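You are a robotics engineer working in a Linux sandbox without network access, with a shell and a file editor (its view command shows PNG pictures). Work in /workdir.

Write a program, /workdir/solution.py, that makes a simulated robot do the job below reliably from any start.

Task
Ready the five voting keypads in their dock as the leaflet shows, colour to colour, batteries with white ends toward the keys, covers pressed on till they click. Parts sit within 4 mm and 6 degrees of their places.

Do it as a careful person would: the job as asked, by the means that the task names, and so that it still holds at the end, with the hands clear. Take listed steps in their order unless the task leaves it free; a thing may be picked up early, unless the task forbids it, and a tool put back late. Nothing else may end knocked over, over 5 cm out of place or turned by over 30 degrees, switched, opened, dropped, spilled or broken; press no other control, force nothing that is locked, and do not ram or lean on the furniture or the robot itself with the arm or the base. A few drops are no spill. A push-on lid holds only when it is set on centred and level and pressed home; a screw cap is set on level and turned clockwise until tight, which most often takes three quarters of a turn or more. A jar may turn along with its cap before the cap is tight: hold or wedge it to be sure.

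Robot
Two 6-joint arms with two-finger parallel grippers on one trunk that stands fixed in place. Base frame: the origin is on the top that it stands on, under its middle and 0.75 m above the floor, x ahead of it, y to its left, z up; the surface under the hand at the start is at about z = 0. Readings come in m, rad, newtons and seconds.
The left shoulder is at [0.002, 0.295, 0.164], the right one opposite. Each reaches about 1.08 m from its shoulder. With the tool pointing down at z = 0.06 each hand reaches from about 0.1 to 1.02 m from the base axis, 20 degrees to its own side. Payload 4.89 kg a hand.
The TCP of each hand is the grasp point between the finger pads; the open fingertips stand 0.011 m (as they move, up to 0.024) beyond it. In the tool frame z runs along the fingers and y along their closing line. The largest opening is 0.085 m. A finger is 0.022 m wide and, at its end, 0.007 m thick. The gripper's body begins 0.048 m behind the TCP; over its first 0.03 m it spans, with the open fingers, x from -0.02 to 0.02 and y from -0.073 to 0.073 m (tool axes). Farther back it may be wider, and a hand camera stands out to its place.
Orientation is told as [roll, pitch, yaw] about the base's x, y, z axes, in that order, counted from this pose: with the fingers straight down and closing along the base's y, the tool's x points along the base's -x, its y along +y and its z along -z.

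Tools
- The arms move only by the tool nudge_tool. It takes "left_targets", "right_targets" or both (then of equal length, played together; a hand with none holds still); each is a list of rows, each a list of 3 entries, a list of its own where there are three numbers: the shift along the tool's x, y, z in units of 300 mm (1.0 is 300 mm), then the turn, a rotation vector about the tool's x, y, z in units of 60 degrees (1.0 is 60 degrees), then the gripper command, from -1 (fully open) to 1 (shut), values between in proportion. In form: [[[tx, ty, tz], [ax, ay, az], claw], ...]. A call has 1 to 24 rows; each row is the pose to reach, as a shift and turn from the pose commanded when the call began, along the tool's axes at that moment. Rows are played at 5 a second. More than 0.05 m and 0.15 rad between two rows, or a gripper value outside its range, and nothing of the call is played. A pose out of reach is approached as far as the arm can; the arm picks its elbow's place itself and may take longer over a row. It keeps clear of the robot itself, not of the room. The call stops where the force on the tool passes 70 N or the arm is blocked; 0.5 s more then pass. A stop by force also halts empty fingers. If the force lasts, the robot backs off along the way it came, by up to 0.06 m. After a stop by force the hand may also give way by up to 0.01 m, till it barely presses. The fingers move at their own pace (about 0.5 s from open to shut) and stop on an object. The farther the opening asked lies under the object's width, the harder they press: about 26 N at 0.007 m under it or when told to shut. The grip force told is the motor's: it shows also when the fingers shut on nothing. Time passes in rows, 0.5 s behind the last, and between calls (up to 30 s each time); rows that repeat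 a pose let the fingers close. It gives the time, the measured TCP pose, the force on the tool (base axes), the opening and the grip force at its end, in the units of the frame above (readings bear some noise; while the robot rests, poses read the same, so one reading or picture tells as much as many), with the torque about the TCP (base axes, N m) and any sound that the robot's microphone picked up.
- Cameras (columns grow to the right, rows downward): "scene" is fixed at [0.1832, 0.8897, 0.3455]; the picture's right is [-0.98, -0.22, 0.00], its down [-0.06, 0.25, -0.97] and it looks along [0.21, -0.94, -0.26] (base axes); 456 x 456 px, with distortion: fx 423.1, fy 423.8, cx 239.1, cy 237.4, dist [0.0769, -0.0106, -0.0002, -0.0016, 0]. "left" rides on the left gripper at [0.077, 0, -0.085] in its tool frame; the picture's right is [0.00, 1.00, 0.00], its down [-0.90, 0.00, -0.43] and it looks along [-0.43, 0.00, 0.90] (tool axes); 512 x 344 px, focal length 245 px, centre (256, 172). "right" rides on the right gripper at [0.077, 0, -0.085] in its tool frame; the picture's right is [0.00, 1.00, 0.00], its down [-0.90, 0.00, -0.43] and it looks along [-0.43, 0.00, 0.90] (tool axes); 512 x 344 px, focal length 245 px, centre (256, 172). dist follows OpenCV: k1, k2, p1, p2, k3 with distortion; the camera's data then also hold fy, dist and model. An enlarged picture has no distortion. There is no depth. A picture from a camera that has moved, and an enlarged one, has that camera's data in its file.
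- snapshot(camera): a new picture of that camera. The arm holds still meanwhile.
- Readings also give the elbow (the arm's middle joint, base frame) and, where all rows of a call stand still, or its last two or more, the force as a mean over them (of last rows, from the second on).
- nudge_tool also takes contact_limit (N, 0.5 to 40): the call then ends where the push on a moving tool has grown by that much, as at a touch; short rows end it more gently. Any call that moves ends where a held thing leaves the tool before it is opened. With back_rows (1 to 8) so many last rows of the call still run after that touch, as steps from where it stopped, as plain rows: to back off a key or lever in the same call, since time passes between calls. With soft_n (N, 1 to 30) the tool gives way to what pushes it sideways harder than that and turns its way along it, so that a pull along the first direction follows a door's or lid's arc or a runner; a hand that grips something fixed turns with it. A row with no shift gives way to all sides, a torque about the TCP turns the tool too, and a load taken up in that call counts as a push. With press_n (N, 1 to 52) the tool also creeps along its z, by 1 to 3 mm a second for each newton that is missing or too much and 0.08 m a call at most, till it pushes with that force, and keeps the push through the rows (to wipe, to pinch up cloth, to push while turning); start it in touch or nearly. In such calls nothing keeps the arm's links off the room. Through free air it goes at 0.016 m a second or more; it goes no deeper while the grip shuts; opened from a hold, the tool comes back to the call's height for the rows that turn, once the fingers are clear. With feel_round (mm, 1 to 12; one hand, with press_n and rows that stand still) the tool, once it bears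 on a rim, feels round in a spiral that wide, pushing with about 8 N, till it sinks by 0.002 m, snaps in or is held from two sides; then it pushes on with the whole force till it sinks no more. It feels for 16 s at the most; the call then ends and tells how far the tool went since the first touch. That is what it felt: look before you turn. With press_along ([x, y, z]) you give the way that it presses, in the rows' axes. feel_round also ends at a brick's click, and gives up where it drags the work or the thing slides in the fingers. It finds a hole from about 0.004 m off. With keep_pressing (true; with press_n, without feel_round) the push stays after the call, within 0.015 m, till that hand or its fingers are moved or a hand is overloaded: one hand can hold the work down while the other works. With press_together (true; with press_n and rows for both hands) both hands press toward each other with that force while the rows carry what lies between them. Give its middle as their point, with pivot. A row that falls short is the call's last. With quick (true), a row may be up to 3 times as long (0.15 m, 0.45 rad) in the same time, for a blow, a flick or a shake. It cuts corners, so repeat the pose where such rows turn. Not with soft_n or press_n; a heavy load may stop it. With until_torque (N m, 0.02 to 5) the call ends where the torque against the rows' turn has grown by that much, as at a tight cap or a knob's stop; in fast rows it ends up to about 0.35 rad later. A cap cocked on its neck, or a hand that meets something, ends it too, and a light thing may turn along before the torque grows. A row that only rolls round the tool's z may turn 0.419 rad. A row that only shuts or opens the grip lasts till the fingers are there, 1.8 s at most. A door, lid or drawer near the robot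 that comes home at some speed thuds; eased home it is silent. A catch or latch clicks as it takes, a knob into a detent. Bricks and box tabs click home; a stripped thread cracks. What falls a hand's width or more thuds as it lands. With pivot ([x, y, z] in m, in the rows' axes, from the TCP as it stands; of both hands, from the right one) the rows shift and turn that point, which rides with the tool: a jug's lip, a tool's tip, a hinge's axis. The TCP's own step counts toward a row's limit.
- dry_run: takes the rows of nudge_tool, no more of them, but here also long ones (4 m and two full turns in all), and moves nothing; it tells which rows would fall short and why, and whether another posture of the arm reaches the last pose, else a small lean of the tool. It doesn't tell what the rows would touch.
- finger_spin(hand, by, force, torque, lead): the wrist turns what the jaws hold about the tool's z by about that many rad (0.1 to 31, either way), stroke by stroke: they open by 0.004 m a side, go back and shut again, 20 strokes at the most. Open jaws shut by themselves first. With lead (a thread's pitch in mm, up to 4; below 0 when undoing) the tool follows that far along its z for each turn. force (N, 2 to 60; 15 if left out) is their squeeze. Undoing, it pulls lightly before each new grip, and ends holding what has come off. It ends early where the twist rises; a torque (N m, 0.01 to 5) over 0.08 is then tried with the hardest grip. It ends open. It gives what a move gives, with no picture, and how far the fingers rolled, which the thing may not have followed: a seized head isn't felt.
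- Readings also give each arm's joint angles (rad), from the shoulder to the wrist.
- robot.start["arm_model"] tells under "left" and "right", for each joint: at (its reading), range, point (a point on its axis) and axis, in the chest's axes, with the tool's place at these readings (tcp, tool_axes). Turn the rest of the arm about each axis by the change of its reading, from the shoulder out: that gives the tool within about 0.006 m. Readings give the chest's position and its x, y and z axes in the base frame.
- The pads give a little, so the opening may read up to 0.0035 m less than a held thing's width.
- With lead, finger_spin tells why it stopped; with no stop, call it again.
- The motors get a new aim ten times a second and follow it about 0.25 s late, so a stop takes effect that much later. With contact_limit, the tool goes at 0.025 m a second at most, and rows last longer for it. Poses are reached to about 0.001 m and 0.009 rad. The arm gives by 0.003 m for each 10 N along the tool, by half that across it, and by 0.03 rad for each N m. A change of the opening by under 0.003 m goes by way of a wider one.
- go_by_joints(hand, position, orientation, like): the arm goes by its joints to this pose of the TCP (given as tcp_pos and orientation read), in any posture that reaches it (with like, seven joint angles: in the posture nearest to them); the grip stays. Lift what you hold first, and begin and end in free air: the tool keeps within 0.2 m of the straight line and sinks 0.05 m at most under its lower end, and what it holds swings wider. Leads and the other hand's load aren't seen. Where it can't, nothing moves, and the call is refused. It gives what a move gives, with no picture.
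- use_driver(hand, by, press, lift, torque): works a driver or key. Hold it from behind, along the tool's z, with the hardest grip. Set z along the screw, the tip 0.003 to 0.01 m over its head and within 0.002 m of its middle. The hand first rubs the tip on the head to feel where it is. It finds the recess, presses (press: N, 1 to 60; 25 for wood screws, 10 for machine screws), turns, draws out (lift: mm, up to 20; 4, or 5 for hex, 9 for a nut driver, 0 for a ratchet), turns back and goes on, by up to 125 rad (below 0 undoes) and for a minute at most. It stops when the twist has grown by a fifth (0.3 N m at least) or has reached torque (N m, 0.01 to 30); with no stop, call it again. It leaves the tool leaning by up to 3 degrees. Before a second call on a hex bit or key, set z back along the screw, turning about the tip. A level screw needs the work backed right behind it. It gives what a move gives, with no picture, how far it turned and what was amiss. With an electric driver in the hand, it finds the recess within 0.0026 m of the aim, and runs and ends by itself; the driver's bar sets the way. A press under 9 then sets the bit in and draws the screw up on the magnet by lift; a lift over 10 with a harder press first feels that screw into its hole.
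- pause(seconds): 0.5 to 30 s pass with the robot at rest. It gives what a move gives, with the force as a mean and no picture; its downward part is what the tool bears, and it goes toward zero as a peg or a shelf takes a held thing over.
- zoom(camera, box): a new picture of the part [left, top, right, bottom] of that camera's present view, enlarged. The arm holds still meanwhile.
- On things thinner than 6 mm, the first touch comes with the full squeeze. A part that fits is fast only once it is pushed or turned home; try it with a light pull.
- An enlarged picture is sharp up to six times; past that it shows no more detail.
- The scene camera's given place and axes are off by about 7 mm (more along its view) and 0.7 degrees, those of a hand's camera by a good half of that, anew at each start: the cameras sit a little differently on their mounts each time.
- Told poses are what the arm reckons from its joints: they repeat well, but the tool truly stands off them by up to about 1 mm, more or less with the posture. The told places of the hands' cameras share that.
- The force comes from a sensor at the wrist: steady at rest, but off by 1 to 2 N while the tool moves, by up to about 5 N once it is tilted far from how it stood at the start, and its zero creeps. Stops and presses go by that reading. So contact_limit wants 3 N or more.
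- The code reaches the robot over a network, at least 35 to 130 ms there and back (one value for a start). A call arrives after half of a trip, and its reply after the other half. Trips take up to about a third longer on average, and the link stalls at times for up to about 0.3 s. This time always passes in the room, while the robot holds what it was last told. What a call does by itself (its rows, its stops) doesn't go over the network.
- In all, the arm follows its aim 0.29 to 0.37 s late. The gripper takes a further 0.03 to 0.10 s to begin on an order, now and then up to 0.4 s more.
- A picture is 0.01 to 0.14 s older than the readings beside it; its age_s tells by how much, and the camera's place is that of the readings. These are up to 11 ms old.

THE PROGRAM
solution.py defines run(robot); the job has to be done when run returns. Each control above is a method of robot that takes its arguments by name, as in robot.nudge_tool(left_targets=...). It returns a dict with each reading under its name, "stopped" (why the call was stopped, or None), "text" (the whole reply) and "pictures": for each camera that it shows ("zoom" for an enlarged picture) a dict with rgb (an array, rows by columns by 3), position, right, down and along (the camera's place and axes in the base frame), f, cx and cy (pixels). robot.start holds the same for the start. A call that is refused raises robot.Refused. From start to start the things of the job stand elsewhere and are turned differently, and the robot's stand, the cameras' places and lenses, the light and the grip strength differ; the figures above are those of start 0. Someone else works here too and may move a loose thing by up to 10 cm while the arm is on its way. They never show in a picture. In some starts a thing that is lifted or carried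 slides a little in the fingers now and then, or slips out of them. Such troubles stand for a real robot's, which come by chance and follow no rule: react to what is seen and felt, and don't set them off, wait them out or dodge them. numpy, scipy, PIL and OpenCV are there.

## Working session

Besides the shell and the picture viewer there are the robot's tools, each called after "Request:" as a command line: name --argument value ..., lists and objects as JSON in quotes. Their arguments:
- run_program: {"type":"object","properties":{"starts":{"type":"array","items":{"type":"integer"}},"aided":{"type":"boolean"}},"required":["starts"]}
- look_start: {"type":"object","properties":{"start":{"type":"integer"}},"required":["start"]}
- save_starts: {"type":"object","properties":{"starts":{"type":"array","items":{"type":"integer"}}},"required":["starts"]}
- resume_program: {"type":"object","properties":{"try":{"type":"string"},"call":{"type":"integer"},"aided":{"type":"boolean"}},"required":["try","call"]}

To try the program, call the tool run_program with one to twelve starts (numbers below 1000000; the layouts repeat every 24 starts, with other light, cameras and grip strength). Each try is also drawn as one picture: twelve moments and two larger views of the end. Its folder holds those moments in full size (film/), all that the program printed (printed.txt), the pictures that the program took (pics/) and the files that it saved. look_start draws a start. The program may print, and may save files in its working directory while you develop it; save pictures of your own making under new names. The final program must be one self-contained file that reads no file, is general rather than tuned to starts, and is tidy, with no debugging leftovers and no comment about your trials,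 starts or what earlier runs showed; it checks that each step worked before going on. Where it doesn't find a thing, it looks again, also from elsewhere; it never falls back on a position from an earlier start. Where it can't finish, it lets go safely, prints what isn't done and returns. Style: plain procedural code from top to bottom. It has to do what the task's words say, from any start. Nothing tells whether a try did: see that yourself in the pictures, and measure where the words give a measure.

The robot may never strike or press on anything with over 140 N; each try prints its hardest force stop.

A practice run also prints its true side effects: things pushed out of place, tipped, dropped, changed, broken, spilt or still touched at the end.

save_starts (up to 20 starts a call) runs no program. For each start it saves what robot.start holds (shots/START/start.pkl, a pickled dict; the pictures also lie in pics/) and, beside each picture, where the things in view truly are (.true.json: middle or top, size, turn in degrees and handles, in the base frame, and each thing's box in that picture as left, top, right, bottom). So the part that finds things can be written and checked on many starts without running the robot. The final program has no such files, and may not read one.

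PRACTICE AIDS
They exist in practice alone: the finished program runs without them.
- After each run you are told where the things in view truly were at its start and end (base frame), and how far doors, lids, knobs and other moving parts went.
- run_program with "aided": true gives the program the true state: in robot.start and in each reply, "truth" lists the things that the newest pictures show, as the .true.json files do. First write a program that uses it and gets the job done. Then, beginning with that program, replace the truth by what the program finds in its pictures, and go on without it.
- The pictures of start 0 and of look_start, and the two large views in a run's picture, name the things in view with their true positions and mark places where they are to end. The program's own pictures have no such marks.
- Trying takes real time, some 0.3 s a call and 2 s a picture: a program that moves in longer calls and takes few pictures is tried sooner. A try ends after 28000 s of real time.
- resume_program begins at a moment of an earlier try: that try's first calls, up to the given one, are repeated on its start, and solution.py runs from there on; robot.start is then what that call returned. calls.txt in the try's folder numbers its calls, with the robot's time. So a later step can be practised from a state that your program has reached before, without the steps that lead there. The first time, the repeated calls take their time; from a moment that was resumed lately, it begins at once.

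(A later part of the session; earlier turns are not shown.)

```bash
cd /workdir; ls; wc -l src/*.py; cat mk.sh; cat src/a_head.py src/b_geom.py
```

```text
cache
dev
fits
mk.sh
mont.py
pics
runs
shots
show.py
solution.py
src
src_v1
src_v2
start0
tmp
tools_layout.py
tools_montage.py
   34 src/a_head.py
   56 src/b_geom.py
  438 src/c_vision.py
  425 src/d_arms.py
  319 src/e_survey.py
  159 src/f_pick.py
  188 src/g_place.py
  120 src/z_run.py
 1739 total
#!/bin/sh
# mk.sh [dev files...] : builds solution.py
cd /workdir; cat src/[a-z]_*.py "$@" > solution.py; python3 -m py_compile solution.py && rm -rf __pycache__
"""Ready five voting keypads in their dock: keypads, then batteries, then covers.

Lengths are in metres, angles in radians, poses are 4 x 4 matrices in the base frame.
A part's frame has its origin under its middle, x along its length and z up; x points
to a keypad's display, to a battery's white end, and from the dock's tags to its far side.
"""
from collections import Counter
from itertools import product
from types import SimpleNamespace

import cv2
import numpy as np
from scipy.optimize import least_squares, linprog
from scipy.spatial.transform import Rotation

MM = 0.001

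# ---------------------------------------------------------------- the things

COLOURS = ("red", "yellow", "green", "blue", "orange")
# Middle of the hue, its half range (degrees), and the saturations at which blobs are cut out.
HUES = {"red": (-2, 13, (0.6, 0.45, 0.3)), "orange": (22, 10, (0.65, 0.52, 0.4)),
        "yellow": (51, 10, (0.72, 0.58, 0.44)), "green": (135, 28, (0.5, 0.35, 0.22)),
        "blue": (224, 15, (0.6, 0.45, 0.33)), "teal": (181, 13, (0.58, 0.42, 0.3))}
SIZE = {"keypad": np.array([136, 50, 26]) * MM, "cover": np.array([64, 50, 10.3]) * MM,
        "battery": np.array([50, 14, 14]) * MM, "dock": np.array([170, 370, 18]) * MM}
BAY_Y = {colour: (2 - i) * 74 * MM for i, colour in enumerate(COLOURS)}
TAG_X, BAY_X, BAY_FLOOR = -73.9 * MM, 6.8 * MM, 8 * MM
WELL_X, WELL_FLOOR, SLOT_Y = -34 * MM, 4.5 * MM, 9.4 * MM
SHOULDER_Z, NECK_Z = 15.5 * MM, 19.7 * MM
WHITE_FROM, BATTERY_R = 12.05 * MM, 7 * MM
BOARD_Z = 8 * MM
BOARDS = (((0.354, 0.23), 2.2 * MM), ((0.354, 0.162), 0))  # size, and the height of the pegs on it
SURE = {"keypad": 0.75, "cover": 0.72, "battery": 0.72}  # share of edge points that a right fit explains


# ---------------------------------------------------------------- geometry

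def frame(position=(0, 0, 0), turn=(0, 0, 0)):
    """A pose from a position and a rotation vector."""
    pose = np.eye(4)
    pose[:3, :3] = Rotation.from_rotvec(turn).as_matrix()
    pose[:3, 3] = position
    return pose


def level(x, y, z, yaw):
    return frame((x, y, z), (0, 0, yaw))


def carry(pose, points):
    return np.asarray(points) @ pose[:3, :3].T + pose[:3, 3]


def raised(pose, height):
    return frame((0, 0, height)) @ pose


def yaw_of(pose):
    return np.arctan2(pose[1, 0], pose[0, 0])


def turn_of(pose):
    return Rotation.from_matrix(pose[:3, :3]).as_rotvec()


def offset(a, b):
    """Shift and rotation vector that lead from pose a to pose b, in the axes of a."""
    between = np.linalg.inv(a) @ b
    return np.r_[between[:3, 3], turn_of(between)]


def shifted(pose, step):
    return pose @ frame(step[:3], step[3:])


def wrap(angle):
    return (angle + np.pi) % (2 * np.pi) - np.pi


def box_corners(x0, x1, half_y, z0, z1):
    return np.array([(x, y, z) for x in (x0, x1) for y in (-half_y, half_y) for z in (z0, z1)])


def corners(kind):
    length, width, height = SIZE[kind]
    if kind == "keypad":
        return np.vstack([box_corners(0, length / 2, width / 2, 0, height),
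                          box_corners(-length / 2, 0, width / 2, 0, SHOULDER_Z)])
    return box_corners(-length / 2, length / 2, width / 2, 0, height)
```

```bash
cd /workdir; cat src/c_vision.py
```

```text
# ---------------------------------------------------------------- pictures

def make_view(picture, pose, gains):
    """A picture with its camera's pose (x right, y down, z ahead) and its colour planes."""
    view = SimpleNamespace(raw=picture["rgb"], pose=pose, f=picture["f"],
                           centre=np.array([picture["cx"], picture["cy"]]) - 0.5,
                           hidden=np.zeros(picture["rgb"].shape[:2], np.uint8))
    develop(view, gains)
    return view


def develop(view, gains):
    """Work out a view's colours, with these gains against its camera's colour cast."""
    view.rgb, view.planes = cv2.GaussianBlur(np.float32(view.raw * gains), (0, 0), 0.7), {}
    view.hue, view.saturation, view.value = cv2.split(cv2.cvtColor(cv2.GaussianBlur(view.rgb, (0, 0), 0.8),
                                                                   cv2.COLOR_RGB2HSV))


def project(view, points):
    local = (np.asarray(points) - view.pose[:3, 3]) @ view.pose[:3, :3]
    return local[..., :2] / np.maximum(local[..., 2:], MM) * view.f + view.centre


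def on_plane(view, pixels, z):
    rays = np.c_[(pixels - view.centre) / view.f, np.ones(len(pixels))] @ view.pose[:3, :3].T
    return view.pose[:3, 3] + rays * (z - view.pose[2, 3]) / np.minimum(rays[:, 2:], -0.05)


def pixel_size(view, point):
    return np.linalg.norm(point - view.pose[:3, 3]) / view.f


def in_sight(view, pixels, margin=2):
    rows, columns = view.hue.shape
    u, v = np.round(pixels).astype(int).T
    inside = (u >= margin) & (u < columns - margin) & (v >= margin) & (v < rows - margin)
    return inside & (view.hidden[np.clip(v, 0, rows - 1), np.clip(u, 0, columns - 1)] == 0)


def hide(view, points, mask=None):
    """Mark the outline of these points as covered, in the view's own mask or in the given one."""
    outline = np.clip(project(view, points), -5000, 5000).astype(np.int32)
    cv2.fillConvexPoly(view.hidden if mask is None else mask, cv2.convexHull(outline), 1)


def plane(view, name, unshaded=False):
    """How white each pixel is, or how much it has of the named colour, with or without light and shade."""
    if (name, unshaded) not in view.planes:
        if name == "white":
            image = view.rgb.min(axis=2)
        else:
            tint = cv2.cvtColor(np.float32([[[HUES[name][0] % 360, 1, 1]]]), cv2.COLOR_HSV2RGB)[0, 0]
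            tint -= tint.mean()
            image = view.rgb @ (tint / np.linalg.norm(tint)) * (100 / (view.value + 5) if unshaded else 1)
        view.planes[name, unshaded] = image
    return view.planes[name, unshaded]


def sample(image, pixels):
    pixels = np.float32(pixels).reshape(-1, pixels.shape[-2], 2)
    return cv2.remap(image, pixels, None, cv2.INTER_CUBIC, borderMode=cv2.BORDER_REPLICATE)


def colour_mask(view, colour, saturation):
    middle, spread, _ = HUES[colour]
    return ((abs((view.hue - middle + 180) % 360 - 180) < spread) & (view.saturation > saturation)
            & (view.value * view.saturation > 9))


def patch_pixels(view, pose, x0, x1, y0, y1, z):
    """Where a grid on a flat patch of a part shows in the picture."""
    grid = [(x, y, z) for x in np.linspace(x0, x1, 9) for y in np.linspace(y0, y1, 7)]
    return project(view, carry(pose, grid))


def patch_values(view, image, pose, *patch):
    pixels = patch_pixels(view, pose, *patch)
    u, v = np.round(pixels[in_sight(view, pixels)]).astype(int).T
    return image[v, u] if len(u) else np.zeros(1)


# ---------------------------------------------------------------- fitting outlines to edges

def rectangle(shade, x0, x1, y0, y1, z, sides="xXyY", hole=False):
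    """Points on a rectangle's sides (given in mm), their tangents, and the way into the shade."""
    ends = {"x": ((x0, y0), (x0, y1), (1, 0)), "X": ((x1, y0), (x1, y1), (-1, 0)),
            "y": ((x0, y0), (x1, y0), (0, 1)), "Y": ((x0, y1), (x1, y1), (0, -1))}
    rows = []
    for start, end, inward in (np.array(ends[side], float) for side in sides):
        length = np.linalg.norm(end - start)
        tangent = (end - start) / length
        for along in np.linspace(2.2, length - 2.2, int(np.clip(length / 3, 3, 16))):
            rows.append([*(start + tangent * along) * MM, z * MM, *tangent, 0, *(-inward if hole else inward), 0])
    return shade, np.array(rows)


def dock_edges():
    return [rectangle(colour, TAG_X / MM - 7.35, TAG_X / MM + 7.35, y / MM - 25, y / MM + 25, 18.2)
            for colour, y in BAY_Y.items()]


def bay_edges():
    return [rectangle("white", BAY_X / MM - 69, BAY_X / MM + 69, y / MM - 25.9, y / MM + 25.9, 18, hole=True)
            for y in BAY_Y.values()]


def keypad_edges(colour):
    keys = [rectangle("white", x, x + 10.15, y, y + 16.1, 27) for x in (5.75, 20.27, 34.8) for y in (-18.05, 1.95)]
    return keys + [rectangle("white", 49.2, 62.5, -18.15, 18.15, 26.55),
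                   rectangle(colour, 0, 67.7, -24.7, 24.7, 25, "XyY"),
                   rectangle(colour, -60, -8.25, -17.05, 17.05, 19.1, hole=True),
                   rectangle(colour, -67.9, 0, -24.9, 24.9, 14.35, "xyY")]


def cover_edges(colour, eye):
    """The outline as it shows from eye, a point in the cover's frame: the foot of near sides, the top of far ones."""
    outs = np.outer(eye[:2] / SIZE["cover"][:2], (-1, 1)).flat
    return [rectangle(colour, -31.8, 31.8, -24.8, 24.8, 0.2 if out > 0.5 else 10.3, side) for side, out in zip("xXyY", outs)]


def battery_edges(eye):
    """The teal sleeve and the start of the white end as they show from eye, a point in the battery's frame."""
    axis = np.array([0, 0, BATTERY_R])
    sight = (eye - axis)[1:]
    facing, half = np.arctan2(sight[1], sight[0]), np.arccos(BATTERY_R / np.linalg.norm(sight))

    def out(angle):
        return np.array([0, np.cos(angle), np.sin(angle)])

    def ring(x, radius, middle, count):
        return [[*(axis + out(angle) * radius + (x, 0, 0)), *out(angle + np.pi / 2), 1, 0, 0]
                for angle in middle + np.linspace(-0.8, 0.8, count)]

    sides = [[*(axis + out(angle) * BATTERY_R + (x, 0, 0)), 1, 0, 0, *-out(angle)]
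             for angle in (facing - half, facing + half) for x in np.linspace(-22, 9.5, 14) * MM]
    foot = ring(-24.8 * MM, 6.5 * MM, facing + (np.pi if eye[0] < -25 * MM else 0), 7)
    return [("teal", np.array(sides + foot)), ("white", np.array(ring(WHITE_FROM, 7.3 * MM, facing, 14)))]


def edges_of(kind, colour, view, pose):
    eye = carry(np.linalg.inv(pose), view.pose[:3, 3])
    if kind == "battery":
        return battery_edges(eye)
    if kind == "keypad":
        return keypad_edges(colour)
    if kind == "cover":
        return cover_edges(colour, eye)
    return dock_edges() + (bay_edges() if kind == "empty dock" else [])


def match_edges(view, pose, edges, reach, unshaded=False):
    """Seek each edge point up to reach from where the pose puts it.

    Returns the points that were found, their pixels, their normals, and how many were in sight.
    """
    radius = max(reach / pixel_size(view, pose[:3, 3]), 1.8)
    steps = np.arange(-radius - 1.5, radius + 1.6, 0.5)
    found, looked = [np.zeros((0, 7))], 0
    for shade, rows in edges:
        points = rows[:, :3]
        pixels = project(view, carry(pose, points))
        tangent = project(view, carry(pose, points + rows[:, 3:6] * 0.1 * MM)) - pixels
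        inward = project(view, carry(pose, points + rows[:, 6:9] * 0.1 * MM)) - pixels
        tangent /= np.linalg.norm(tangent, axis=1, keepdims=True) + 1e-12
        normal = tangent[:, ::-1] * (1, -1)
        normal *= np.where((normal * inward).sum(axis=1, keepdims=True) < 0, -1, 1)
        line = pixels[:, None] + normal[:, None] * steps[:, None]
        image = plane(view, shade, unshaded)
        profile = np.mean([sample(image, line + tangent[:, None] * k) for k in (-1.5, 0, 1.5)], axis=0)
        rise, at = profile[:, 2:] - profile[:, :-2], steps[1:-1]
        peaks = (rise[:, 1:-1] >= rise[:, :-2]) & (rise[:, 1:-1] > rise[:, 2:])
        score = np.where(peaks, rise[:, 1:-1], 0) * np.exp(-0.5 * (at[1:-1] / radius) ** 2)
        best, each = score.argmax(axis=1) + 1, np.arange(len(points))
        before, peak, after = (rise[each, best + k] for k in (-1, 0, 1))
        place = at[best] + 0.25 * (before - after) / np.minimum(before - 2 * peak + after, -1e-6)
        seen = in_sight(view, pixels, 4)
        good = seen & (score.max(axis=1) > 1.2)
        found.append(np.c_[points, pixels + normal * place[:, None], normal][good])
        looked += seen.sum()
    found = np.vstack(found)
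    return found[:, :3], found[:, 3:5], found[:, 5:], looked


def edge_gaps(view, pose, match):
    """How far each found edge lies from the model's, in pixels."""
    points, pixels, normals, _ = match
    return ((project(view, carry(pose, points)) - pixels) * normals).sum(axis=1)


def robust_gaps(views, pose, matches, scales):
    """All gaps in units of their scale, with the wide ones toned down."""
    gaps = np.concatenate([edge_gaps(view, pose, match) / scale for view, match, scale in zip(views, matches, scales)])
    return np.sign(gaps) * np.sqrt(np.log1p(gaps ** 2))


def agreement(view, pose, match):
    """The share of the edge points in sight that lie on an edge of the picture."""
    near = max(0.35 * MM / pixel_size(view, pose[:3, 3]), 0.8)
    return (abs(edge_gaps(view, pose, match)) < near).sum() / max(match[3], 25)


def fit_pose(views, kind, colour, guess, slack, reach=3 * MM):
    """Refine a thing's pose on the edges in views; returns it with its worst agreement.

    slack tells how far the guess may be off, along and about the thing's own axes.
    """
    pivot = guess @ frame((0, 0, SIZE[kind.split()[-1]][2] / 2))
    back = np.linalg.inv(pivot) @ guess
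    slack, step, pose = np.asarray(slack), np.zeros(6), guess
    for share in (1, 0.7, 0.4, 0.25, 0.15):
        unshaded = kind in ("battery", "cover") and share > 0.3
        matches = [match_edges(view, pose, edges_of(kind, colour, view, pose), reach * share, unshaded) for view in views]
        scales = [max(0.25 * reach * share / pixel_size(view, pose[:3, 3]), 0.5) for view in views]

        def misfit(trial):
            return np.r_[robust_gaps(views, shifted(pivot, trial * slack) @ back, matches, scales), trial]

        step = least_squares(misfit, step, method="lm", max_nfev=120).x
        pose = shifted(pivot, step * slack) @ back
    return pose, min(agreement(view, pose, match) for view, match in zip(views, matches))


# ---------------------------------------------------------------- finding things

def blobs(view, colour):
    """Outlines of the patches of a colour that lie wholly in sight, from bold to pale cuts."""
    for saturation in HUES[colour][2]:
        mask = colour_mask(view, colour, saturation).astype(np.uint8)
        mask = cv2.morphologyEx(mask, cv2.MORPH_CLOSE, np.ones((3, 3), np.uint8))
        mask = cv2.morphologyEx(mask, cv2.MORPH_OPEN, np.ones((3, 3), np.uint8))
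        for contour in cv2.findContours(mask, cv2.RETR_EXTERNAL, cv2.CHAIN_APPROX_NONE)[0]:
            if len(contour) > 30 and in_sight(view, contour[:, 0], 1).mean() > 0.97:
                yield cv2.convexHull(contour)[:, 0].astype(float)


def ground_rectangle(view, outline, z):
    """Middle, length, width and heading of the rectangle round an outline laid onto height z."""
    middle, (length, width), degrees = cv2.minAreaRect(np.float32(on_plane(view, outline, z)[:, :2]))
    if length < width:
        length, width, degrees = width, length, degrees + 90
    return np.array(middle), length, width, np.radians(degrees)


def fit_outline(view, outline, points, guess):
    """Slide and turn a solid until its silhouette matches an outline; returns pose and misfit."""
    angles = np.linspace(0, 2 * np.pi, 24, endpoint=False)
    ways = np.array([np.cos(angles), np.sin(angles)])
    extent = (outline @ ways).max(axis=0) + 0.5
    scale = pixel_size(view, guess[:3, 3]) / MM

    def pose_at(step):
        return guess @ level(*step[:3] * MM, step[3] / 50)

    def misfit(step):
        return np.r_[((project(view, carry(pose_at(step), points)) @ ways).max(axis=0) - extent) * scale, step[2] / 3]

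    best = least_squares(misfit, np.zeros(4), method="lm", max_nfev=60)
    return pose_at(best.x), np.sqrt(np.mean(best.fun ** 2)) * MM


def whiteness(view, pose, *patch):
    return np.mean(patch_values(view, plane(view, "white"), pose, *np.array(patch) * MM))


def guess_battery(view, outline):
    middle, length, width, yaw = ground_rectangle(view, outline, 0.011)
    if not (0.029 < length < 0.052 and 0.009 < width < 0.021):
        return []
    return [level(*middle, 0.004, yaw + flip) @ frame((6.6 * MM, 0, 0)) for flip in (0, np.pi)]


def guess_box(view, outline):
    """Kind and rough pose of a keypad or cover with this outline, if it is one."""
    middle, length, width, yaw = ground_rectangle(view, outline, 0.015)
    if 0.115 < length < 0.18 and 0.04 < width < 0.09:
        poses = [level(*middle, 0.003, yaw + flip) for flip in (0, np.pi)]
        kind, poses = "keypad", [max(poses, key=lambda pose: whiteness(view, pose, 10, 60, -15, 15, 26))]
    elif 0.052 < length < 0.09 and 0.04 < width < 0.075:
        kind, poses = "cover", [level(*middle, 0.003, yaw + flip) for flip in (0, np.pi / 2)]
    else:
        return None, None
    pose, misfit = min((fit_outline(view, outline, corners(kind), pose) for pose in poses), key=lambda fit: fit[1])
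    return (kind, pose) if misfit < 3.5 * MM else (None, None)


def white_end_shows(view, pose):
    """How much more the +x end of a battery looks like a white cap than the ground behind it."""
    white = plane(view, "white")

    def capped(middle):
        cap, left, right = (np.median(patch_values(view, white, pose, *np.array([middle - 3, middle + 3, *rest]) * MM))
                            for rest in ((-2.5, 2.5, 13.5), (8, 9.5, 7), (-9.5, -8, 7)))
        return (2 * cap - min(left, right)) / (np.median(white) + 10)

    return capped(17.5) - capped(-31)


def resting(kind, pose):
    """How a thing at this place lies on the table and the boards, and whether it straddles an edge."""
    flat = level(*carry(pose, (0, 0, SIZE[kind][2] / 2))[:2], 0, yaw_of(pose))
    half_x, half_y, height = SIZE[kind] / (2, 2, 1)
    across = [0] if kind == "battery" else np.linspace(-half_y, half_y, 13)
    base = np.array([(x, y, 0) for x in np.linspace(-half_x, half_x, 33) for y in across])
    prisms = np.array([TABLE] + [[*board[:6], BOARD_Z] for board in world.boards])
    ground = np.where(level_gaps(carry(flat, base), prisms) < 0, prisms[:, 6:], 0).max(axis=0)
    if np.ptp(ground) == 0:
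        return raised(flat, ground[0]), False
    weight_x = 8 * MM if kind == "keypad" else 0
    slopes = (-0.35, 0.35), (0, 0) if kind == "battery" else (-0.35, 0.35)
    z, rise_x, rise_y = linprog((1, weight_x, 0), -np.c_[np.ones(len(base)), base[:, :2]], -ground,
                                bounds=((0, None), *slopes)).x
    return flat @ frame((0, 0, z + height / 2), (rise_y, -rise_x, 0)) @ frame((0, 0, -height / 2)), True


def make_thing(kind, colour, pose, quality, fallen):
    """A part on the table. A fallen one may lie askew or on top of others."""
    return SimpleNamespace(kind=kind, colour=colour, pose=pose, quality=quality, fallen=fallen, seated=False)


def fit_resting(view, kind, colour, pose):
    """Fit a loose thing to a view, taking its height and slope from what it lies on."""
    for reach in (5 * MM, 2 * MM):
        middle = carry(pose, (0, 0, SIZE[kind][2] / 2))
        pose, straddles = resting(kind, pose)
        sight = middle - view.pose[:3, 3]
        pose[:2, 3] += sight[:2] / sight[2] * (pose[2, 3] + SIZE[kind][2] / 2 - middle[2])
        rise, slope = (1.2 * MM, 0.05) if straddles else (0.5 * MM, 0.003)
        slack = (4 * MM, 4 * MM, 1e-4, 1e-4, slope, 0.15) if kind == "battery" else (4 * MM, 4 * MM, rise, slope, slope, 0.1)
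        pose, quality = fit_pose([view], kind, colour, pose, slack, reach)
    return pose, quality


def best_fit(fit, guess):
    """The best of a fit's results from guess and from beside it, since shading can pass for an end of a part."""
    best = fit(guess)
    for x, y in ((3, 0), (-3, 0), (0, 2), (0, -2)):
        if 0.4 < best[1] < 0.88:
            best = max(best, fit(best[0] @ frame((x * MM, y * MM, 0))), key=lambda result: result[1])
    return best


def fit_lying(view, kind, colour, guess):
    return make_thing(kind, colour, *best_fit(lambda pose: fit_resting(view, kind, colour, pose), guess), fallen=False)


def things_in(view):
    """All keypads, covers and batteries that lie wholly in the view."""
    things = []
    for colour in HUES:
        for outline in blobs(view, colour):
            if any(thing.colour == colour and thing.quality > 0.7 and cv2.pointPolygonTest(
                    np.float32(outline), project(view, thing.pose[:3, 3]).tolist(), True) > -3 for thing in things):
                continue
            if colour == "teal":
                kind, poses = "battery", guess_battery(view, outline)
                pose = max(poses, key=lambda pose: white_end_shows(view, pose), default=None)
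            else:
                kind, pose = guess_box(view, outline)
            if pose is not None:
                things.append(fit_lying(view, kind, colour, pose))
    return distinct([thing for thing in things if thing.quality > 0.5])


def overlap(a, b):
    """Whether two sightings of one colour take up the same place."""
    apart = 0.0115 if a.kind == "battery" else 0.05
    return a.colour == b.colour and np.linalg.norm(a.pose[:3, 3] - b.pose[:3, 3]) < apart


def distinct(things):
    """Of several sightings of one thing, keep the best. Half a keypad can pass for a cover."""
    kept = []
    for thing in sorted(things, key=lambda thing: (thing.kind != "keypad", -thing.quality)):
        if not any(overlap(thing, other) or (thing.kind != "battery" and name_of(thing) == name_of(other))
                   for other in kept):
            kept.append(thing)
    return kept


def name_of(thing):
    return "battery" if thing.kind == "battery" else f"{thing.colour} {thing.kind}"


def from_above(view, image, chart, z):
    """An image laid onto the level plane at height z, and where on that chart the view sees the plane."""
    steps = (np.arange(chart.count) - (chart.count - 1) / 2) * chart.cell
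    x, y = np.meshgrid(steps + chart.middle[0], steps + chart.middle[1])
    pixels = project(view, np.c_[x.ravel(), y.ravel(), np.full(x.size, z)])
    shown, laid = in_sight(view, pixels), np.zeros(x.size, np.float32)
    u, v = np.round(pixels[shown]).astype(int).T
    laid[shown] = image[v, u]
    return laid.reshape(x.shape), shown.reshape(x.shape)


def best_rectangle(scores, chart, size, rim=0.0):
    """The rectangle that covers the highest scores on a chart, with low ones in a rim round it.

    Returns its merit, its mean score, its pose, and its corners on the chart.
    """
    centre = (chart.count - 1) / 2

    def best_at(degrees):
        turn = cv2.getRotationMatrix2D((centre, centre), degrees, 1)
        turned = cv2.warpAffine(scores, turn, scores.shape)
        inner, outer = (cv2.blur(turned, tuple(int((side + extra) / chart.cell) | 1 for side in size))
                        for extra in (0, 2 * rim))
        _, merit, _, place = cv2.minMaxLoc(2 * inner - outer)
        return merit, inner[place[::-1]], degrees, tuple(cv2.invertAffineTransform(turn) @ (*place, 1))

    rough = max(best_at(degrees) for degrees in range(-90, 90, 5))[2]
    merit, mean, degrees, place = max(best_at(rough + change) for change in np.arange(-3, 3.1, 0.75))
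    pose = level(*chart.middle + (np.array(place) - centre) * chart.cell, 0, np.radians(degrees))
    return merit, mean, pose, np.int32(cv2.boxPoints((place, np.array(size) / chart.cell, degrees)))


def dock_in(views):
    """The dock's rough pose from the row of its colour tags, or None."""
    tags = []
    for view in views:
        for colour in COLOURS:
            for outline in blobs(view, colour):
                middle, length, width, yaw = ground_rectangle(view, outline, SIZE["dock"][2])
                if 0.042 < length < 0.058 and 0.007 < width < 0.021:
                    tags.append((colour, middle, yaw))
    best, best_count = None, 2
    for first, second in ((a, b) for a in tags for b in tags if BAY_Y[a[0]] > BAY_Y[b[0]]):
        across = first[1] - second[1]
        if abs(np.linalg.norm(across) - BAY_Y[first[0]] + BAY_Y[second[0]]) > 0.01:
            continue
        pose = level(*first[1], 0, np.arctan2(-across[0], across[1])) @ frame((-TAG_X, -BAY_Y[first[0]], 0))
        count = len({colour for colour, middle, yaw in tags if abs(np.cos(yaw - yaw_of(pose))) < 0.25
                     and np.linalg.norm(carry(pose, (TAG_X, BAY_Y[colour], 0))[:2] - middle) < 0.009})
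        count += np.linalg.norm(across) * (count > 2)
        if count > best_count:
            best, best_count = pose, count
    return best
```

```bash
cd /workdir; cat src/d_arms.py
```

```text
# ---------------------------------------------------------------- arms

DOWN = np.diag([-1.0, 1.0, -1.0, 1.0])
SHOULDER_HEIGHT, SIDE_STEP, WRIST, HAND = 0.164, 0.134, 0.1, 0.242
WIDEST, SHUT = 0.085, 0.0
PARKED = np.array([0.45, 2.58, 0.55, 0, 0, 0])

world = SimpleNamespace()


class Setback(Exception):
    """A step did not come off."""


def reading(arm, name):
    return np.array(world.reply[f"{arm.name}_{name}"])


def tool_pose(arm):
    turn = Rotation.from_euler("xyz", reading(arm, "orientation")).as_rotvec()
    return frame(reading(arm, "tcp_pos"), turn) @ DOWN


def camera_anchor(arm, picture):
    """The camera's told axes, set at the told TCP. The true camera is fixed to this frame."""
    axes = np.array([picture["right"], picture["down"], picture["along"]]).T
    return frame(reading(arm, "tcp_pos"), Rotation.from_matrix(axes).as_rotvec())


def make_arm(name, side):
    picture = world.robot.start["pictures"][name]
    arm = SimpleNamespace(name=name, side=side, opening=WIDEST, load=None, snapped=False, gains=np.ones(3),
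                          foot=np.array(world.robot.start["arm_model"][name]["point"][0][:2]))
    arm.aim, arm.lens = tool_pose(arm), {key: picture[key] for key in ("f", "cx", "cy")}
    anchor = camera_anchor(arm, picture)
    arm.eye = frame(carry(np.linalg.inv(anchor), picture["position"]))
    arm.mount = np.linalg.inv(arm.aim) @ anchor @ arm.eye
    arm.picture_size = np.array(picture["rgb"].shape[1::-1])
    return arm


def heading(arm, distance, bearing):
    return bearing + arm.side * np.arcsin(SIDE_STEP / max(distance, SIDE_STEP))


def station_of(arm, tool):
    """The wrist's distance and bearing from the arm's foot, and the tool's height, lean and spin."""
    x, y = (tool[:3, 3] - HAND * tool[:3, 2])[:2] - arm.foot
    distance, bearing = np.hypot(x, y), np.arctan2(y, x)
    local = level(0, 0, 0, -heading(arm, distance, bearing)) @ tool @ DOWN
    lean = np.cross((0, 0, 1), local[:3, 2]) / np.sinc(np.arccos(min(local[2, 2], 1)) / np.pi)
    return np.array([distance, bearing, tool[2, 3], *lean[:2], yaw_of(frame(turn=-lean) @ local)])


def tool_at(arm, station):
    distance, bearing, z, lean_x, lean_y, spin = station
    tool = level(0, 0, z, heading(arm, distance, bearing)) @ frame(turn=(lean_x, lean_y, 0))
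    tool = tool @ level(0, 0, 0, spin) @ DOWN
    tool[:2, 3] = arm.foot + distance * np.array([np.cos(bearing), np.sin(bearing)]) + HAND * tool[:2, 2]
    return tool


def within_reach(arm, tool):
    distance, _, z, _, pitch, spin = station_of(arm, tool)
    out = np.sqrt(max(distance ** 2 - SIDE_STEP ** 2, 0)) - WRIST * np.cos(pitch)
    up = z - HAND * tool[2, 2] + WRIST * np.sin(pitch) - SHOULDER_HEIGHT
    return out > 0.075 and 0.14 < np.hypot(out, up) < 0.785 and abs(spin) < 2.97


def tip_length(opening):
    """How far the fingertips stand beyond the TCP."""
    return np.interp(opening, np.array([17, 34, 51, 68, 85]) * MM, np.array([24.2, 23.1, 20.9, 16.9, 10.8]) * MM)


def hand_shape(opening):
    """Balls (x, y, z, radius) in the tool frame that outline fingers, gripper and camera."""
    fingers = [(x, side * (opening / 2 + out * MM), tip_length(opening) - up * MM, 0)
               for x in np.linspace(-11, 11, 5) * MM for side in (-1, 1)
               for out, up in ((0, 0), (7, 0), (7.5, 14), (10, 26), (24, 42))]
    body = [(0, -0.05, -0.07, 0.027), (0, 0.05, -0.07, 0.027), (0.077, 0, -0.098, 0.028), (-0.05, 0, -0.13, 0.02)]
    return np.array(fingers + body + [(0, 0, z, 0.045) for z in (-0.095, -0.15, -0.2, -0.26)])


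# ---------------------------------------------------------------- obstacles

def prism(pose, half_x, half_y, top, radius=0.0):
    return [pose[0, 3], pose[1, 3], yaw_of(pose), half_x, half_y, radius, top]


TABLE = prism(np.eye(4), 2, 2, 0)


def prisms_of(kind, pose):
    length, width, height = SIZE[kind]
    blocks = [(0, length, width, height)]
    if kind == "keypad":
        blocks = [(length / 4, length / 2, width, height), (-length / 4, length / 2, width, SHOULDER_Z),
                  (WELL_X, 58 * MM, 43.6 * MM, NECK_Z)]
    return [prism(pose @ frame((x, 0, top)), long / 2, wide / 2,
                  carry(pose, box_corners(x - long / 2, x + long / 2, wide / 2, 0, top))[:, 2].max())
            for x, long, wide, top in blocks]


def obstacles(*but):
    """All that stands on the table, as upright prisms."""
    things = [thing for thing in world.things if not any(thing is other for other in but)]
    return np.array(world.fixtures + world.boards + ([] if world.dock is None else prisms_of("dock", world.dock))
                    + [block for thing in things for block in prisms_of(thing.kind, thing.pose)])


def on_dock(thing):
    """Whether a thing reaches over the dock."""
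    return level_gaps(carry(thing.pose, corners(thing.kind)), np.array(prisms_of("dock", world.dock))).min() < -4 * MM


def shoulders(arm, tool):
    """Prisms round both upper arms, with this arm at tool and the other one parked and given a wide berth."""
    prisms = []
    for each in world.arms:
        distance, bearing = station_of(arm, tool)[:2] if each is arm else PARKED[:2] * (1, each.side)
        root, radius = level(*each.foot, 0, heading(each, distance, bearing)), 0.062 if each is arm else 0.08
        prisms += [prism(root @ frame((0, -each.side * SIDE_STEP, 0)), 0, 0, 0.6, radius), prism(root, 0, 0, 0.23, radius)]
    return np.array(prisms)


def level_gaps(points, prisms):
    """The level distance from each prism's wall to each point; below zero inside."""
    x, y, yaw, half_x, half_y, radius, _ = prisms.T[:, :, None]
    dx, dy = points[:, 0] - x, points[:, 1] - y
    along = abs(dx * np.cos(yaw) + dy * np.sin(yaw)) - half_x
    across = abs(dy * np.cos(yaw) - dx * np.sin(yaw)) - half_y
    return np.hypot(np.maximum(along, 0), np.maximum(across, 0)) + np.minimum(np.maximum(along, across), 0) - radius


def clearance(pose, balls, prisms):
    """The least level gap between balls that ride with a pose and the prisms that reach up to them."""
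    points, radii = carry(pose, balls[:, :3]), balls[:, 3]
    return np.where(points[:, 2] - radii < prisms[:, 6:] + MM, level_gaps(points, prisms) - radii, 1).min()


def fits(arm, tool):
    """Whether the arm can hold its tool there without meeting the robot or the leaflet."""
    if not within_reach(arm, tool):
        return False
    body = hand_shape(WIDEST)[-8:]
    return (clearance(tool, body, np.vstack([world.fixtures, shoulders(arm, tool)])) > 6 * MM
            and not any(arm is other and np.linalg.norm(offset(tool, pose) * (1, 1, 1, 0.05, 0.05, 0.05)) < 6 * MM
                        for other, pose in world.balked))


def moving_shape(arm):
    balls = hand_shape(arm.opening if arm.load is None else arm.load.width)
    if arm.load is None:
        return balls
    points = carry(arm.load.in_hand, corners(arm.load.thing.kind))
    return np.vstack([balls, np.c_[points, np.full(len(points), 5 * MM)]])


# ---------------------------------------------------------------- moving

def rows_to(arm, poses):
    claw = float(np.clip(1 - 2 * arm.opening / WIDEST, -1, 1))
    steps = [offset(arm.aim, pose) for pose in poses]
    return {f"{arm.name}_targets": [[(step[:3] / 0.3).tolist(), (step[3:] / np.radians(60)).tolist(), claw]
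                                    for step in steps]}


def play(arm, poses, **options):
    """Send the tool through these poses; returns why it was stopped, or None."""
    for first in range(0, len(poses), 22):
        part = poses[first:first + 22]
        try:
            world.reply = world.robot.nudge_tool(**rows_to(arm, part), **options)
        except world.robot.Refused as refusal:
            raise Setback(str(refusal)) from None
        arm.snapped |= any(sound in str(world.reply.get("heard")) for sound in ("snap", "click"))
        arm.aim = part[-1].copy()
        if world.reply["stopped"] or "press_n" in options:
            now = tool_pose(arm)
            arm.aim = now if np.linalg.norm(offset(arm.aim, now)[3:]) > 0.02 else frame(now[:3, 3], turn_of(arm.aim))
            return world.reply["stopped"]
    return None


def line(start, goal, step=0.04):
    """Evenly spaced poses on the straight way to goal."""
    way = offset(start, goal)
    count = int(np.ceil(max(np.linalg.norm(way[:3]) / step, np.linalg.norm(way[3:]) / 0.12, 1e-6)))
    return [shifted(start, way * k / count) for k in range(1, count + 1)]


def arc(arm, start, goal, sag, hop):
    """Poses round the arm's foot from start to goal, drawn in by sag and lifted by hop halfway."""
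    a, b = station_of(arm, start), station_of(arm, goal)
    poses, last, travelled = [], start, 0
    for share in np.linspace(0, 1, 161)[1:]:
        station = a + (b - a) * share
        station[0] = max(station[0] - sag * np.sin(np.pi * share), min(a[0], b[0], 0.32))
        station[2] += hop * np.sin(np.pi * share)
        pose = tool_at(arm, station)
        way = offset(last, pose)
        stride = max(np.linalg.norm(way[:3]) / 0.046, np.linalg.norm(way[3:]) / 0.138)
        if travelled + stride > 1:
            poses.append(last)
            travelled = 0
        last, travelled = pose, travelled + stride
    return poses + [goal]


def routes(arm, goal):
    """Ways through free air to goal that are clear of the room, the most direct first."""
    balls, prisms = moving_shape(arm), obstacles()
    a, b = station_of(arm, arm.aim), station_of(arm, goal)
    chord = (a[0] + b[0]) / 2 * (1 - np.cos((a[1] - b[1]) / 2))
    needed = min(0.012, clearance(arm.aim, balls, prisms) - MM, clearance(goal, balls, prisms) - MM)
    for sag, hop in ((chord, 0), (chord + 0.08, 0), (chord + 0.2, 0), (0, 0), (-0.08, 0), (chord, 0.05),
                     (chord + 0.2, 0.05), (-0.08, 0.1), (chord + 0.1, 0.2), (chord + 0.2, 0.35)):
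        poses = arc(arm, arm.aim, goal, sag, hop)
        if all(clearance(pose, balls, prisms) > needed and station_of(arm, pose)[0] < 0.93 for pose in poses):
            yield poses


def from_post(pose):
    """The level way to a pose from the nearest of the robot's posts: its mast and the arms' feet."""
    return min((pose[:2, 3] - post for post in [(0, 0)] + [arm.foot for arm in world.arms]), key=np.linalg.norm)


def outward(pose, distance):
    return frame((*from_post(pose) * distance / np.linalg.norm(from_post(pose)), 0)) @ pose


def near_robot(poses):
    return any(np.linalg.norm(from_post(pose)) < 0.3 for pose in poses)


def feasible(arm, poses):
    """Whether the robot can follow these poses without meeting itself."""
    return not near_robot(poses) or "every row is in reach" in world.robot.dry_run(**rows_to(arm, poses))["text"]


def check_hold(arm):
    """Raise a setback if a thing has left the fingers."""
    if arm.load and abs(reading(arm, "grip_width") - arm.load.width) > 5 * MM:
        thing, arm.load, world.spot = arm.load.thing, None, tool_pose(arm)[:3, 3]
        raise Setback(f"the {name_of(thing)} slipped out")


def follow(arm, poses, rest=2):
    """Move through free air and come to rest at the last pose."""
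    stopped = play(arm, poses + poses[-1:] * rest)
    miss = offset(poses[-1], tool_pose(arm))
    if np.linalg.norm(miss[:3]) > 2.5 * MM or np.linalg.norm(miss[3:]) > 0.016:
        arm.aim = tool_pose(arm)
    check_hold(arm)
    if stopped or np.linalg.norm(miss[:3]) > 0.012:
        raise Setback(f"the {arm.name} arm was held up")


def straight(arm, goal, rest=2):
    follow(arm, line(arm.aim, goal), rest)


def next_leg(arm, goal, checks):
    """The first stretch of a way to goal that the robot can follow, and whether it is the whole way."""
    for way in routes(arm, goal):
        whole = len(way) <= 16 or not near_robot(way + checks)
        leg = way if whole else way[:-10][:20]
        if feasible(arm, leg + checks * whole):
            return leg, whole
        if whole and checks and feasible(arm, leg):
            break
    return None, False


def approach(arm, goal, *beyond):
    """Travel to goal, if the robot can get there and on through the poses beyond with room to spare."""
    checks = [*beyond, *(outward(pose, -6 * MM) for pose in beyond[::-1])]
    for _ in range(6):
        leg, whole = next_leg(arm, goal, checks)
        if leg is None:
            break
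        follow(arm, leg, rest=3 * whole)
        if whole:
            return True
    world.balked += [(arm, pose) for pose in (goal, *beyond)]
    return False


def travel(arm, goal):
    if not approach(arm, goal):
        raise Setback(f"the {arm.name} arm has no free way")


def rise(arm, height):
    """Go up until the fingers and what they hold are at that height, aslant if the robot is in the way."""
    balls = moving_shape(arm)
    lack = height - (carry(arm.aim, balls[:, :3])[:, 2] - balls[:, 3]).min()
    for slant in (0, 0.3, 0.7, 1.5) if lack > 0 else ():
        goal = outward(raised(arm.aim, lack), slant * lack)
        if feasible(arm, [goal]):
            return straight(arm, goal, rest=0)


def correct(arm, goal, tolerance):
    """Take out what friction in the joints leaves of the level error at goal."""
    error = tool_pose(arm)[:2, 3] - goal[:2, 3]
    if np.linalg.norm(error) > tolerance:
        arm.aim = frame((*error * 0.8, 0)) @ arm.aim
        straight(arm, goal, rest=1)


def feel_way(arm, goal, limit):
    """Go slowly to goal, or until the hand touches something; returns how far it stayed short."""
    play(arm, line(arm.aim, goal, 3 * MM) + [goal], contact_limit=limit)
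    return offset(tool_pose(arm), goal)[2]


def press(arm, force):
    play(arm, [arm.aim] * 8, press_n=force)


def wiggle(arm, radius):
    """Bear down lightly and circle outward, so that a part that sits on a rim finds its way in."""
    share = np.linspace(0, 1, 21)[1:]
    spiral = radius * np.minimum(1.6 * share, 1) * np.exp(5j * np.pi * share)
    play(arm, [frame((step.real, step.imag, 0)) @ arm.aim for step in spiral] + [arm.aim] * 2, press_n=4)


def set_fingers(arm, opening):
    arm.opening = opening
    play(arm, [arm.aim] * 2)
    return float(reading(arm, "grip_width"))


def park(arm):
    """Swing an arm round to the back, where it leaves the whole table to the other."""
    goal = tool_at(arm, PARKED * (1, arm.side, 1, 1, 1, 1))
    if np.linalg.norm(goal[:3, 3] - arm.aim[:3, 3]) > 0.05:
        distance, bearing, _, _, _, spin = station_of(arm, arm.aim)
        travel(arm, tool_at(arm, (np.clip(distance, 0.33, 0.42), bearing, 0.4, 0, 0, 0.7 * spin)))
        follow(arm, arc(arm, arm.aim, goal, 0, 0), rest=0)


def take_turn(arm):
    """Only one arm works over the table at a time."""
    for other in world.arms:
        if other is not arm:
            park(other)
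    world.busy = arm


# ---------------------------------------------------------------- looking

def look(arm, points=None, box=None, at_load=False):
    """A view from the hand's camera, enlarged to the given points or box."""
    if points is not None:
        wide = SimpleNamespace(pose=tool_pose(arm) @ arm.mount, f=arm.lens["f"],
                               centre=np.array([arm.lens["cx"], arm.lens["cy"]]))
        pixels = np.clip(project(wide, points), 0, arm.picture_size)
        size = arm.picture_size * np.clip((np.ptp(pixels, axis=0) / arm.picture_size).max(), 0.2, 1)
        corner = np.clip((pixels.min(axis=0) + pixels.max(axis=0) - size) / 2, 0, arm.picture_size - size)
        box = np.r_[corner, corner + size].round().astype(int).tolist()
    if box is None or box[2] - box[0] > 0.95 * arm.picture_size[0]:
        picture = world.robot.snapshot(camera=arm.name)["pictures"][arm.name]
    else:
        picture = world.robot.zoom(camera=arm.name, box=box)["pictures"]["zoom"]
    anchor = camera_anchor(arm, picture)
    view = make_view(picture, anchor @ arm.eye, arm.gains)
    view.arm, view.anchor, view.tool = arm, anchor, tool_pose(arm)
    opening = float(reading(arm, "grip_width"))
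    for side in (-1, 1):
        finger = [(x * half * MM, side * (opening / 2 + out * MM), tip_length(opening) - up * MM) for x in (-1, 1)
                  for half, out, up in ((12, -0.3, -1), (12, 8.5, -1), (13, -0.3, 38), (15, 28, 42))]
        knuckle = [(x * 0.021, side * y, z) for x in (-1, 1)
                   for y, z in ((0, -0.05), (opening / 2 + 0.02, -0.01), (0.075, -0.05), (opening / 2, -0.014))]
        hide(view, carry(view.tool, finger))
        hide(view, carry(view.tool, knuckle))
    if arm.load and not at_load:
        hide(view, around(arm.load.thing.kind, view.tool @ arm.load.in_hand, 2.5 * MM))
    return view


def around(kind, pose, margin):
    half_x, half_y, _ = SIZE[kind] / 2 + margin
    return carry(pose, box_corners(-half_x, half_x, half_y, 0, SIZE[kind][2]))


def overlook(arm, spot, distance, attitude):
    """The tool pose, turned like attitude, whose camera sees spot from distance, clear of the fingers."""
    tool = attitude.copy()
    tool[:3, 3] = spot - tool[:3, :3] @ (arm.mount[:3, 3] + distance * np.array([-0.16, 0, 0.987]))
    return tool


def pointing_down(yaw, pitch=0.0):
    return level(0, 0, 0, yaw) @ frame(turn=(0, pitch, 0)) @ DOWN


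def roomy(arm, tool):
    return fits(arm, tool) and clearance(tool, moving_shape(arm), obstacles()) > 0.01


def free_arms():
    """The arms that may move next, the working one first. One that holds a thing keeps its turn."""
    return [world.busy] + [arm for arm in world.arms if arm is not world.busy and not world.busy.load]


def look_at(spot, distance, half, unlike=None):
    """A view of the square round a spot from wherever a hand can get to, or None.

    Given the view unlike, it is taken from another side than that one.
    """
    square = spot + box_corners(-half, half, half, 0, 0)
    for arm, pitch, yaw in product(free_arms(), (0.15, 0.55, -0.25, 0.85), (0, 0.8, -0.8, 1.6, -1.6, 2.6, -2.6)):
        facing = heading(arm, *station_of(arm, frame(spot) @ DOWN)[:2])
        tool = overlook(arm, spot, distance, pointing_down(facing + yaw, pitch))
        apart = np.inf if unlike is None else np.linalg.norm((tool @ arm.mount - unlike.pose)[:3, 3])
        if apart > 0.35 * distance and roomy(arm, tool):
            take_turn(arm)
            arm.opening = SHUT if arm.load else WIDEST
            if approach(arm, tool):
                return look(arm, square)
    return None
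```

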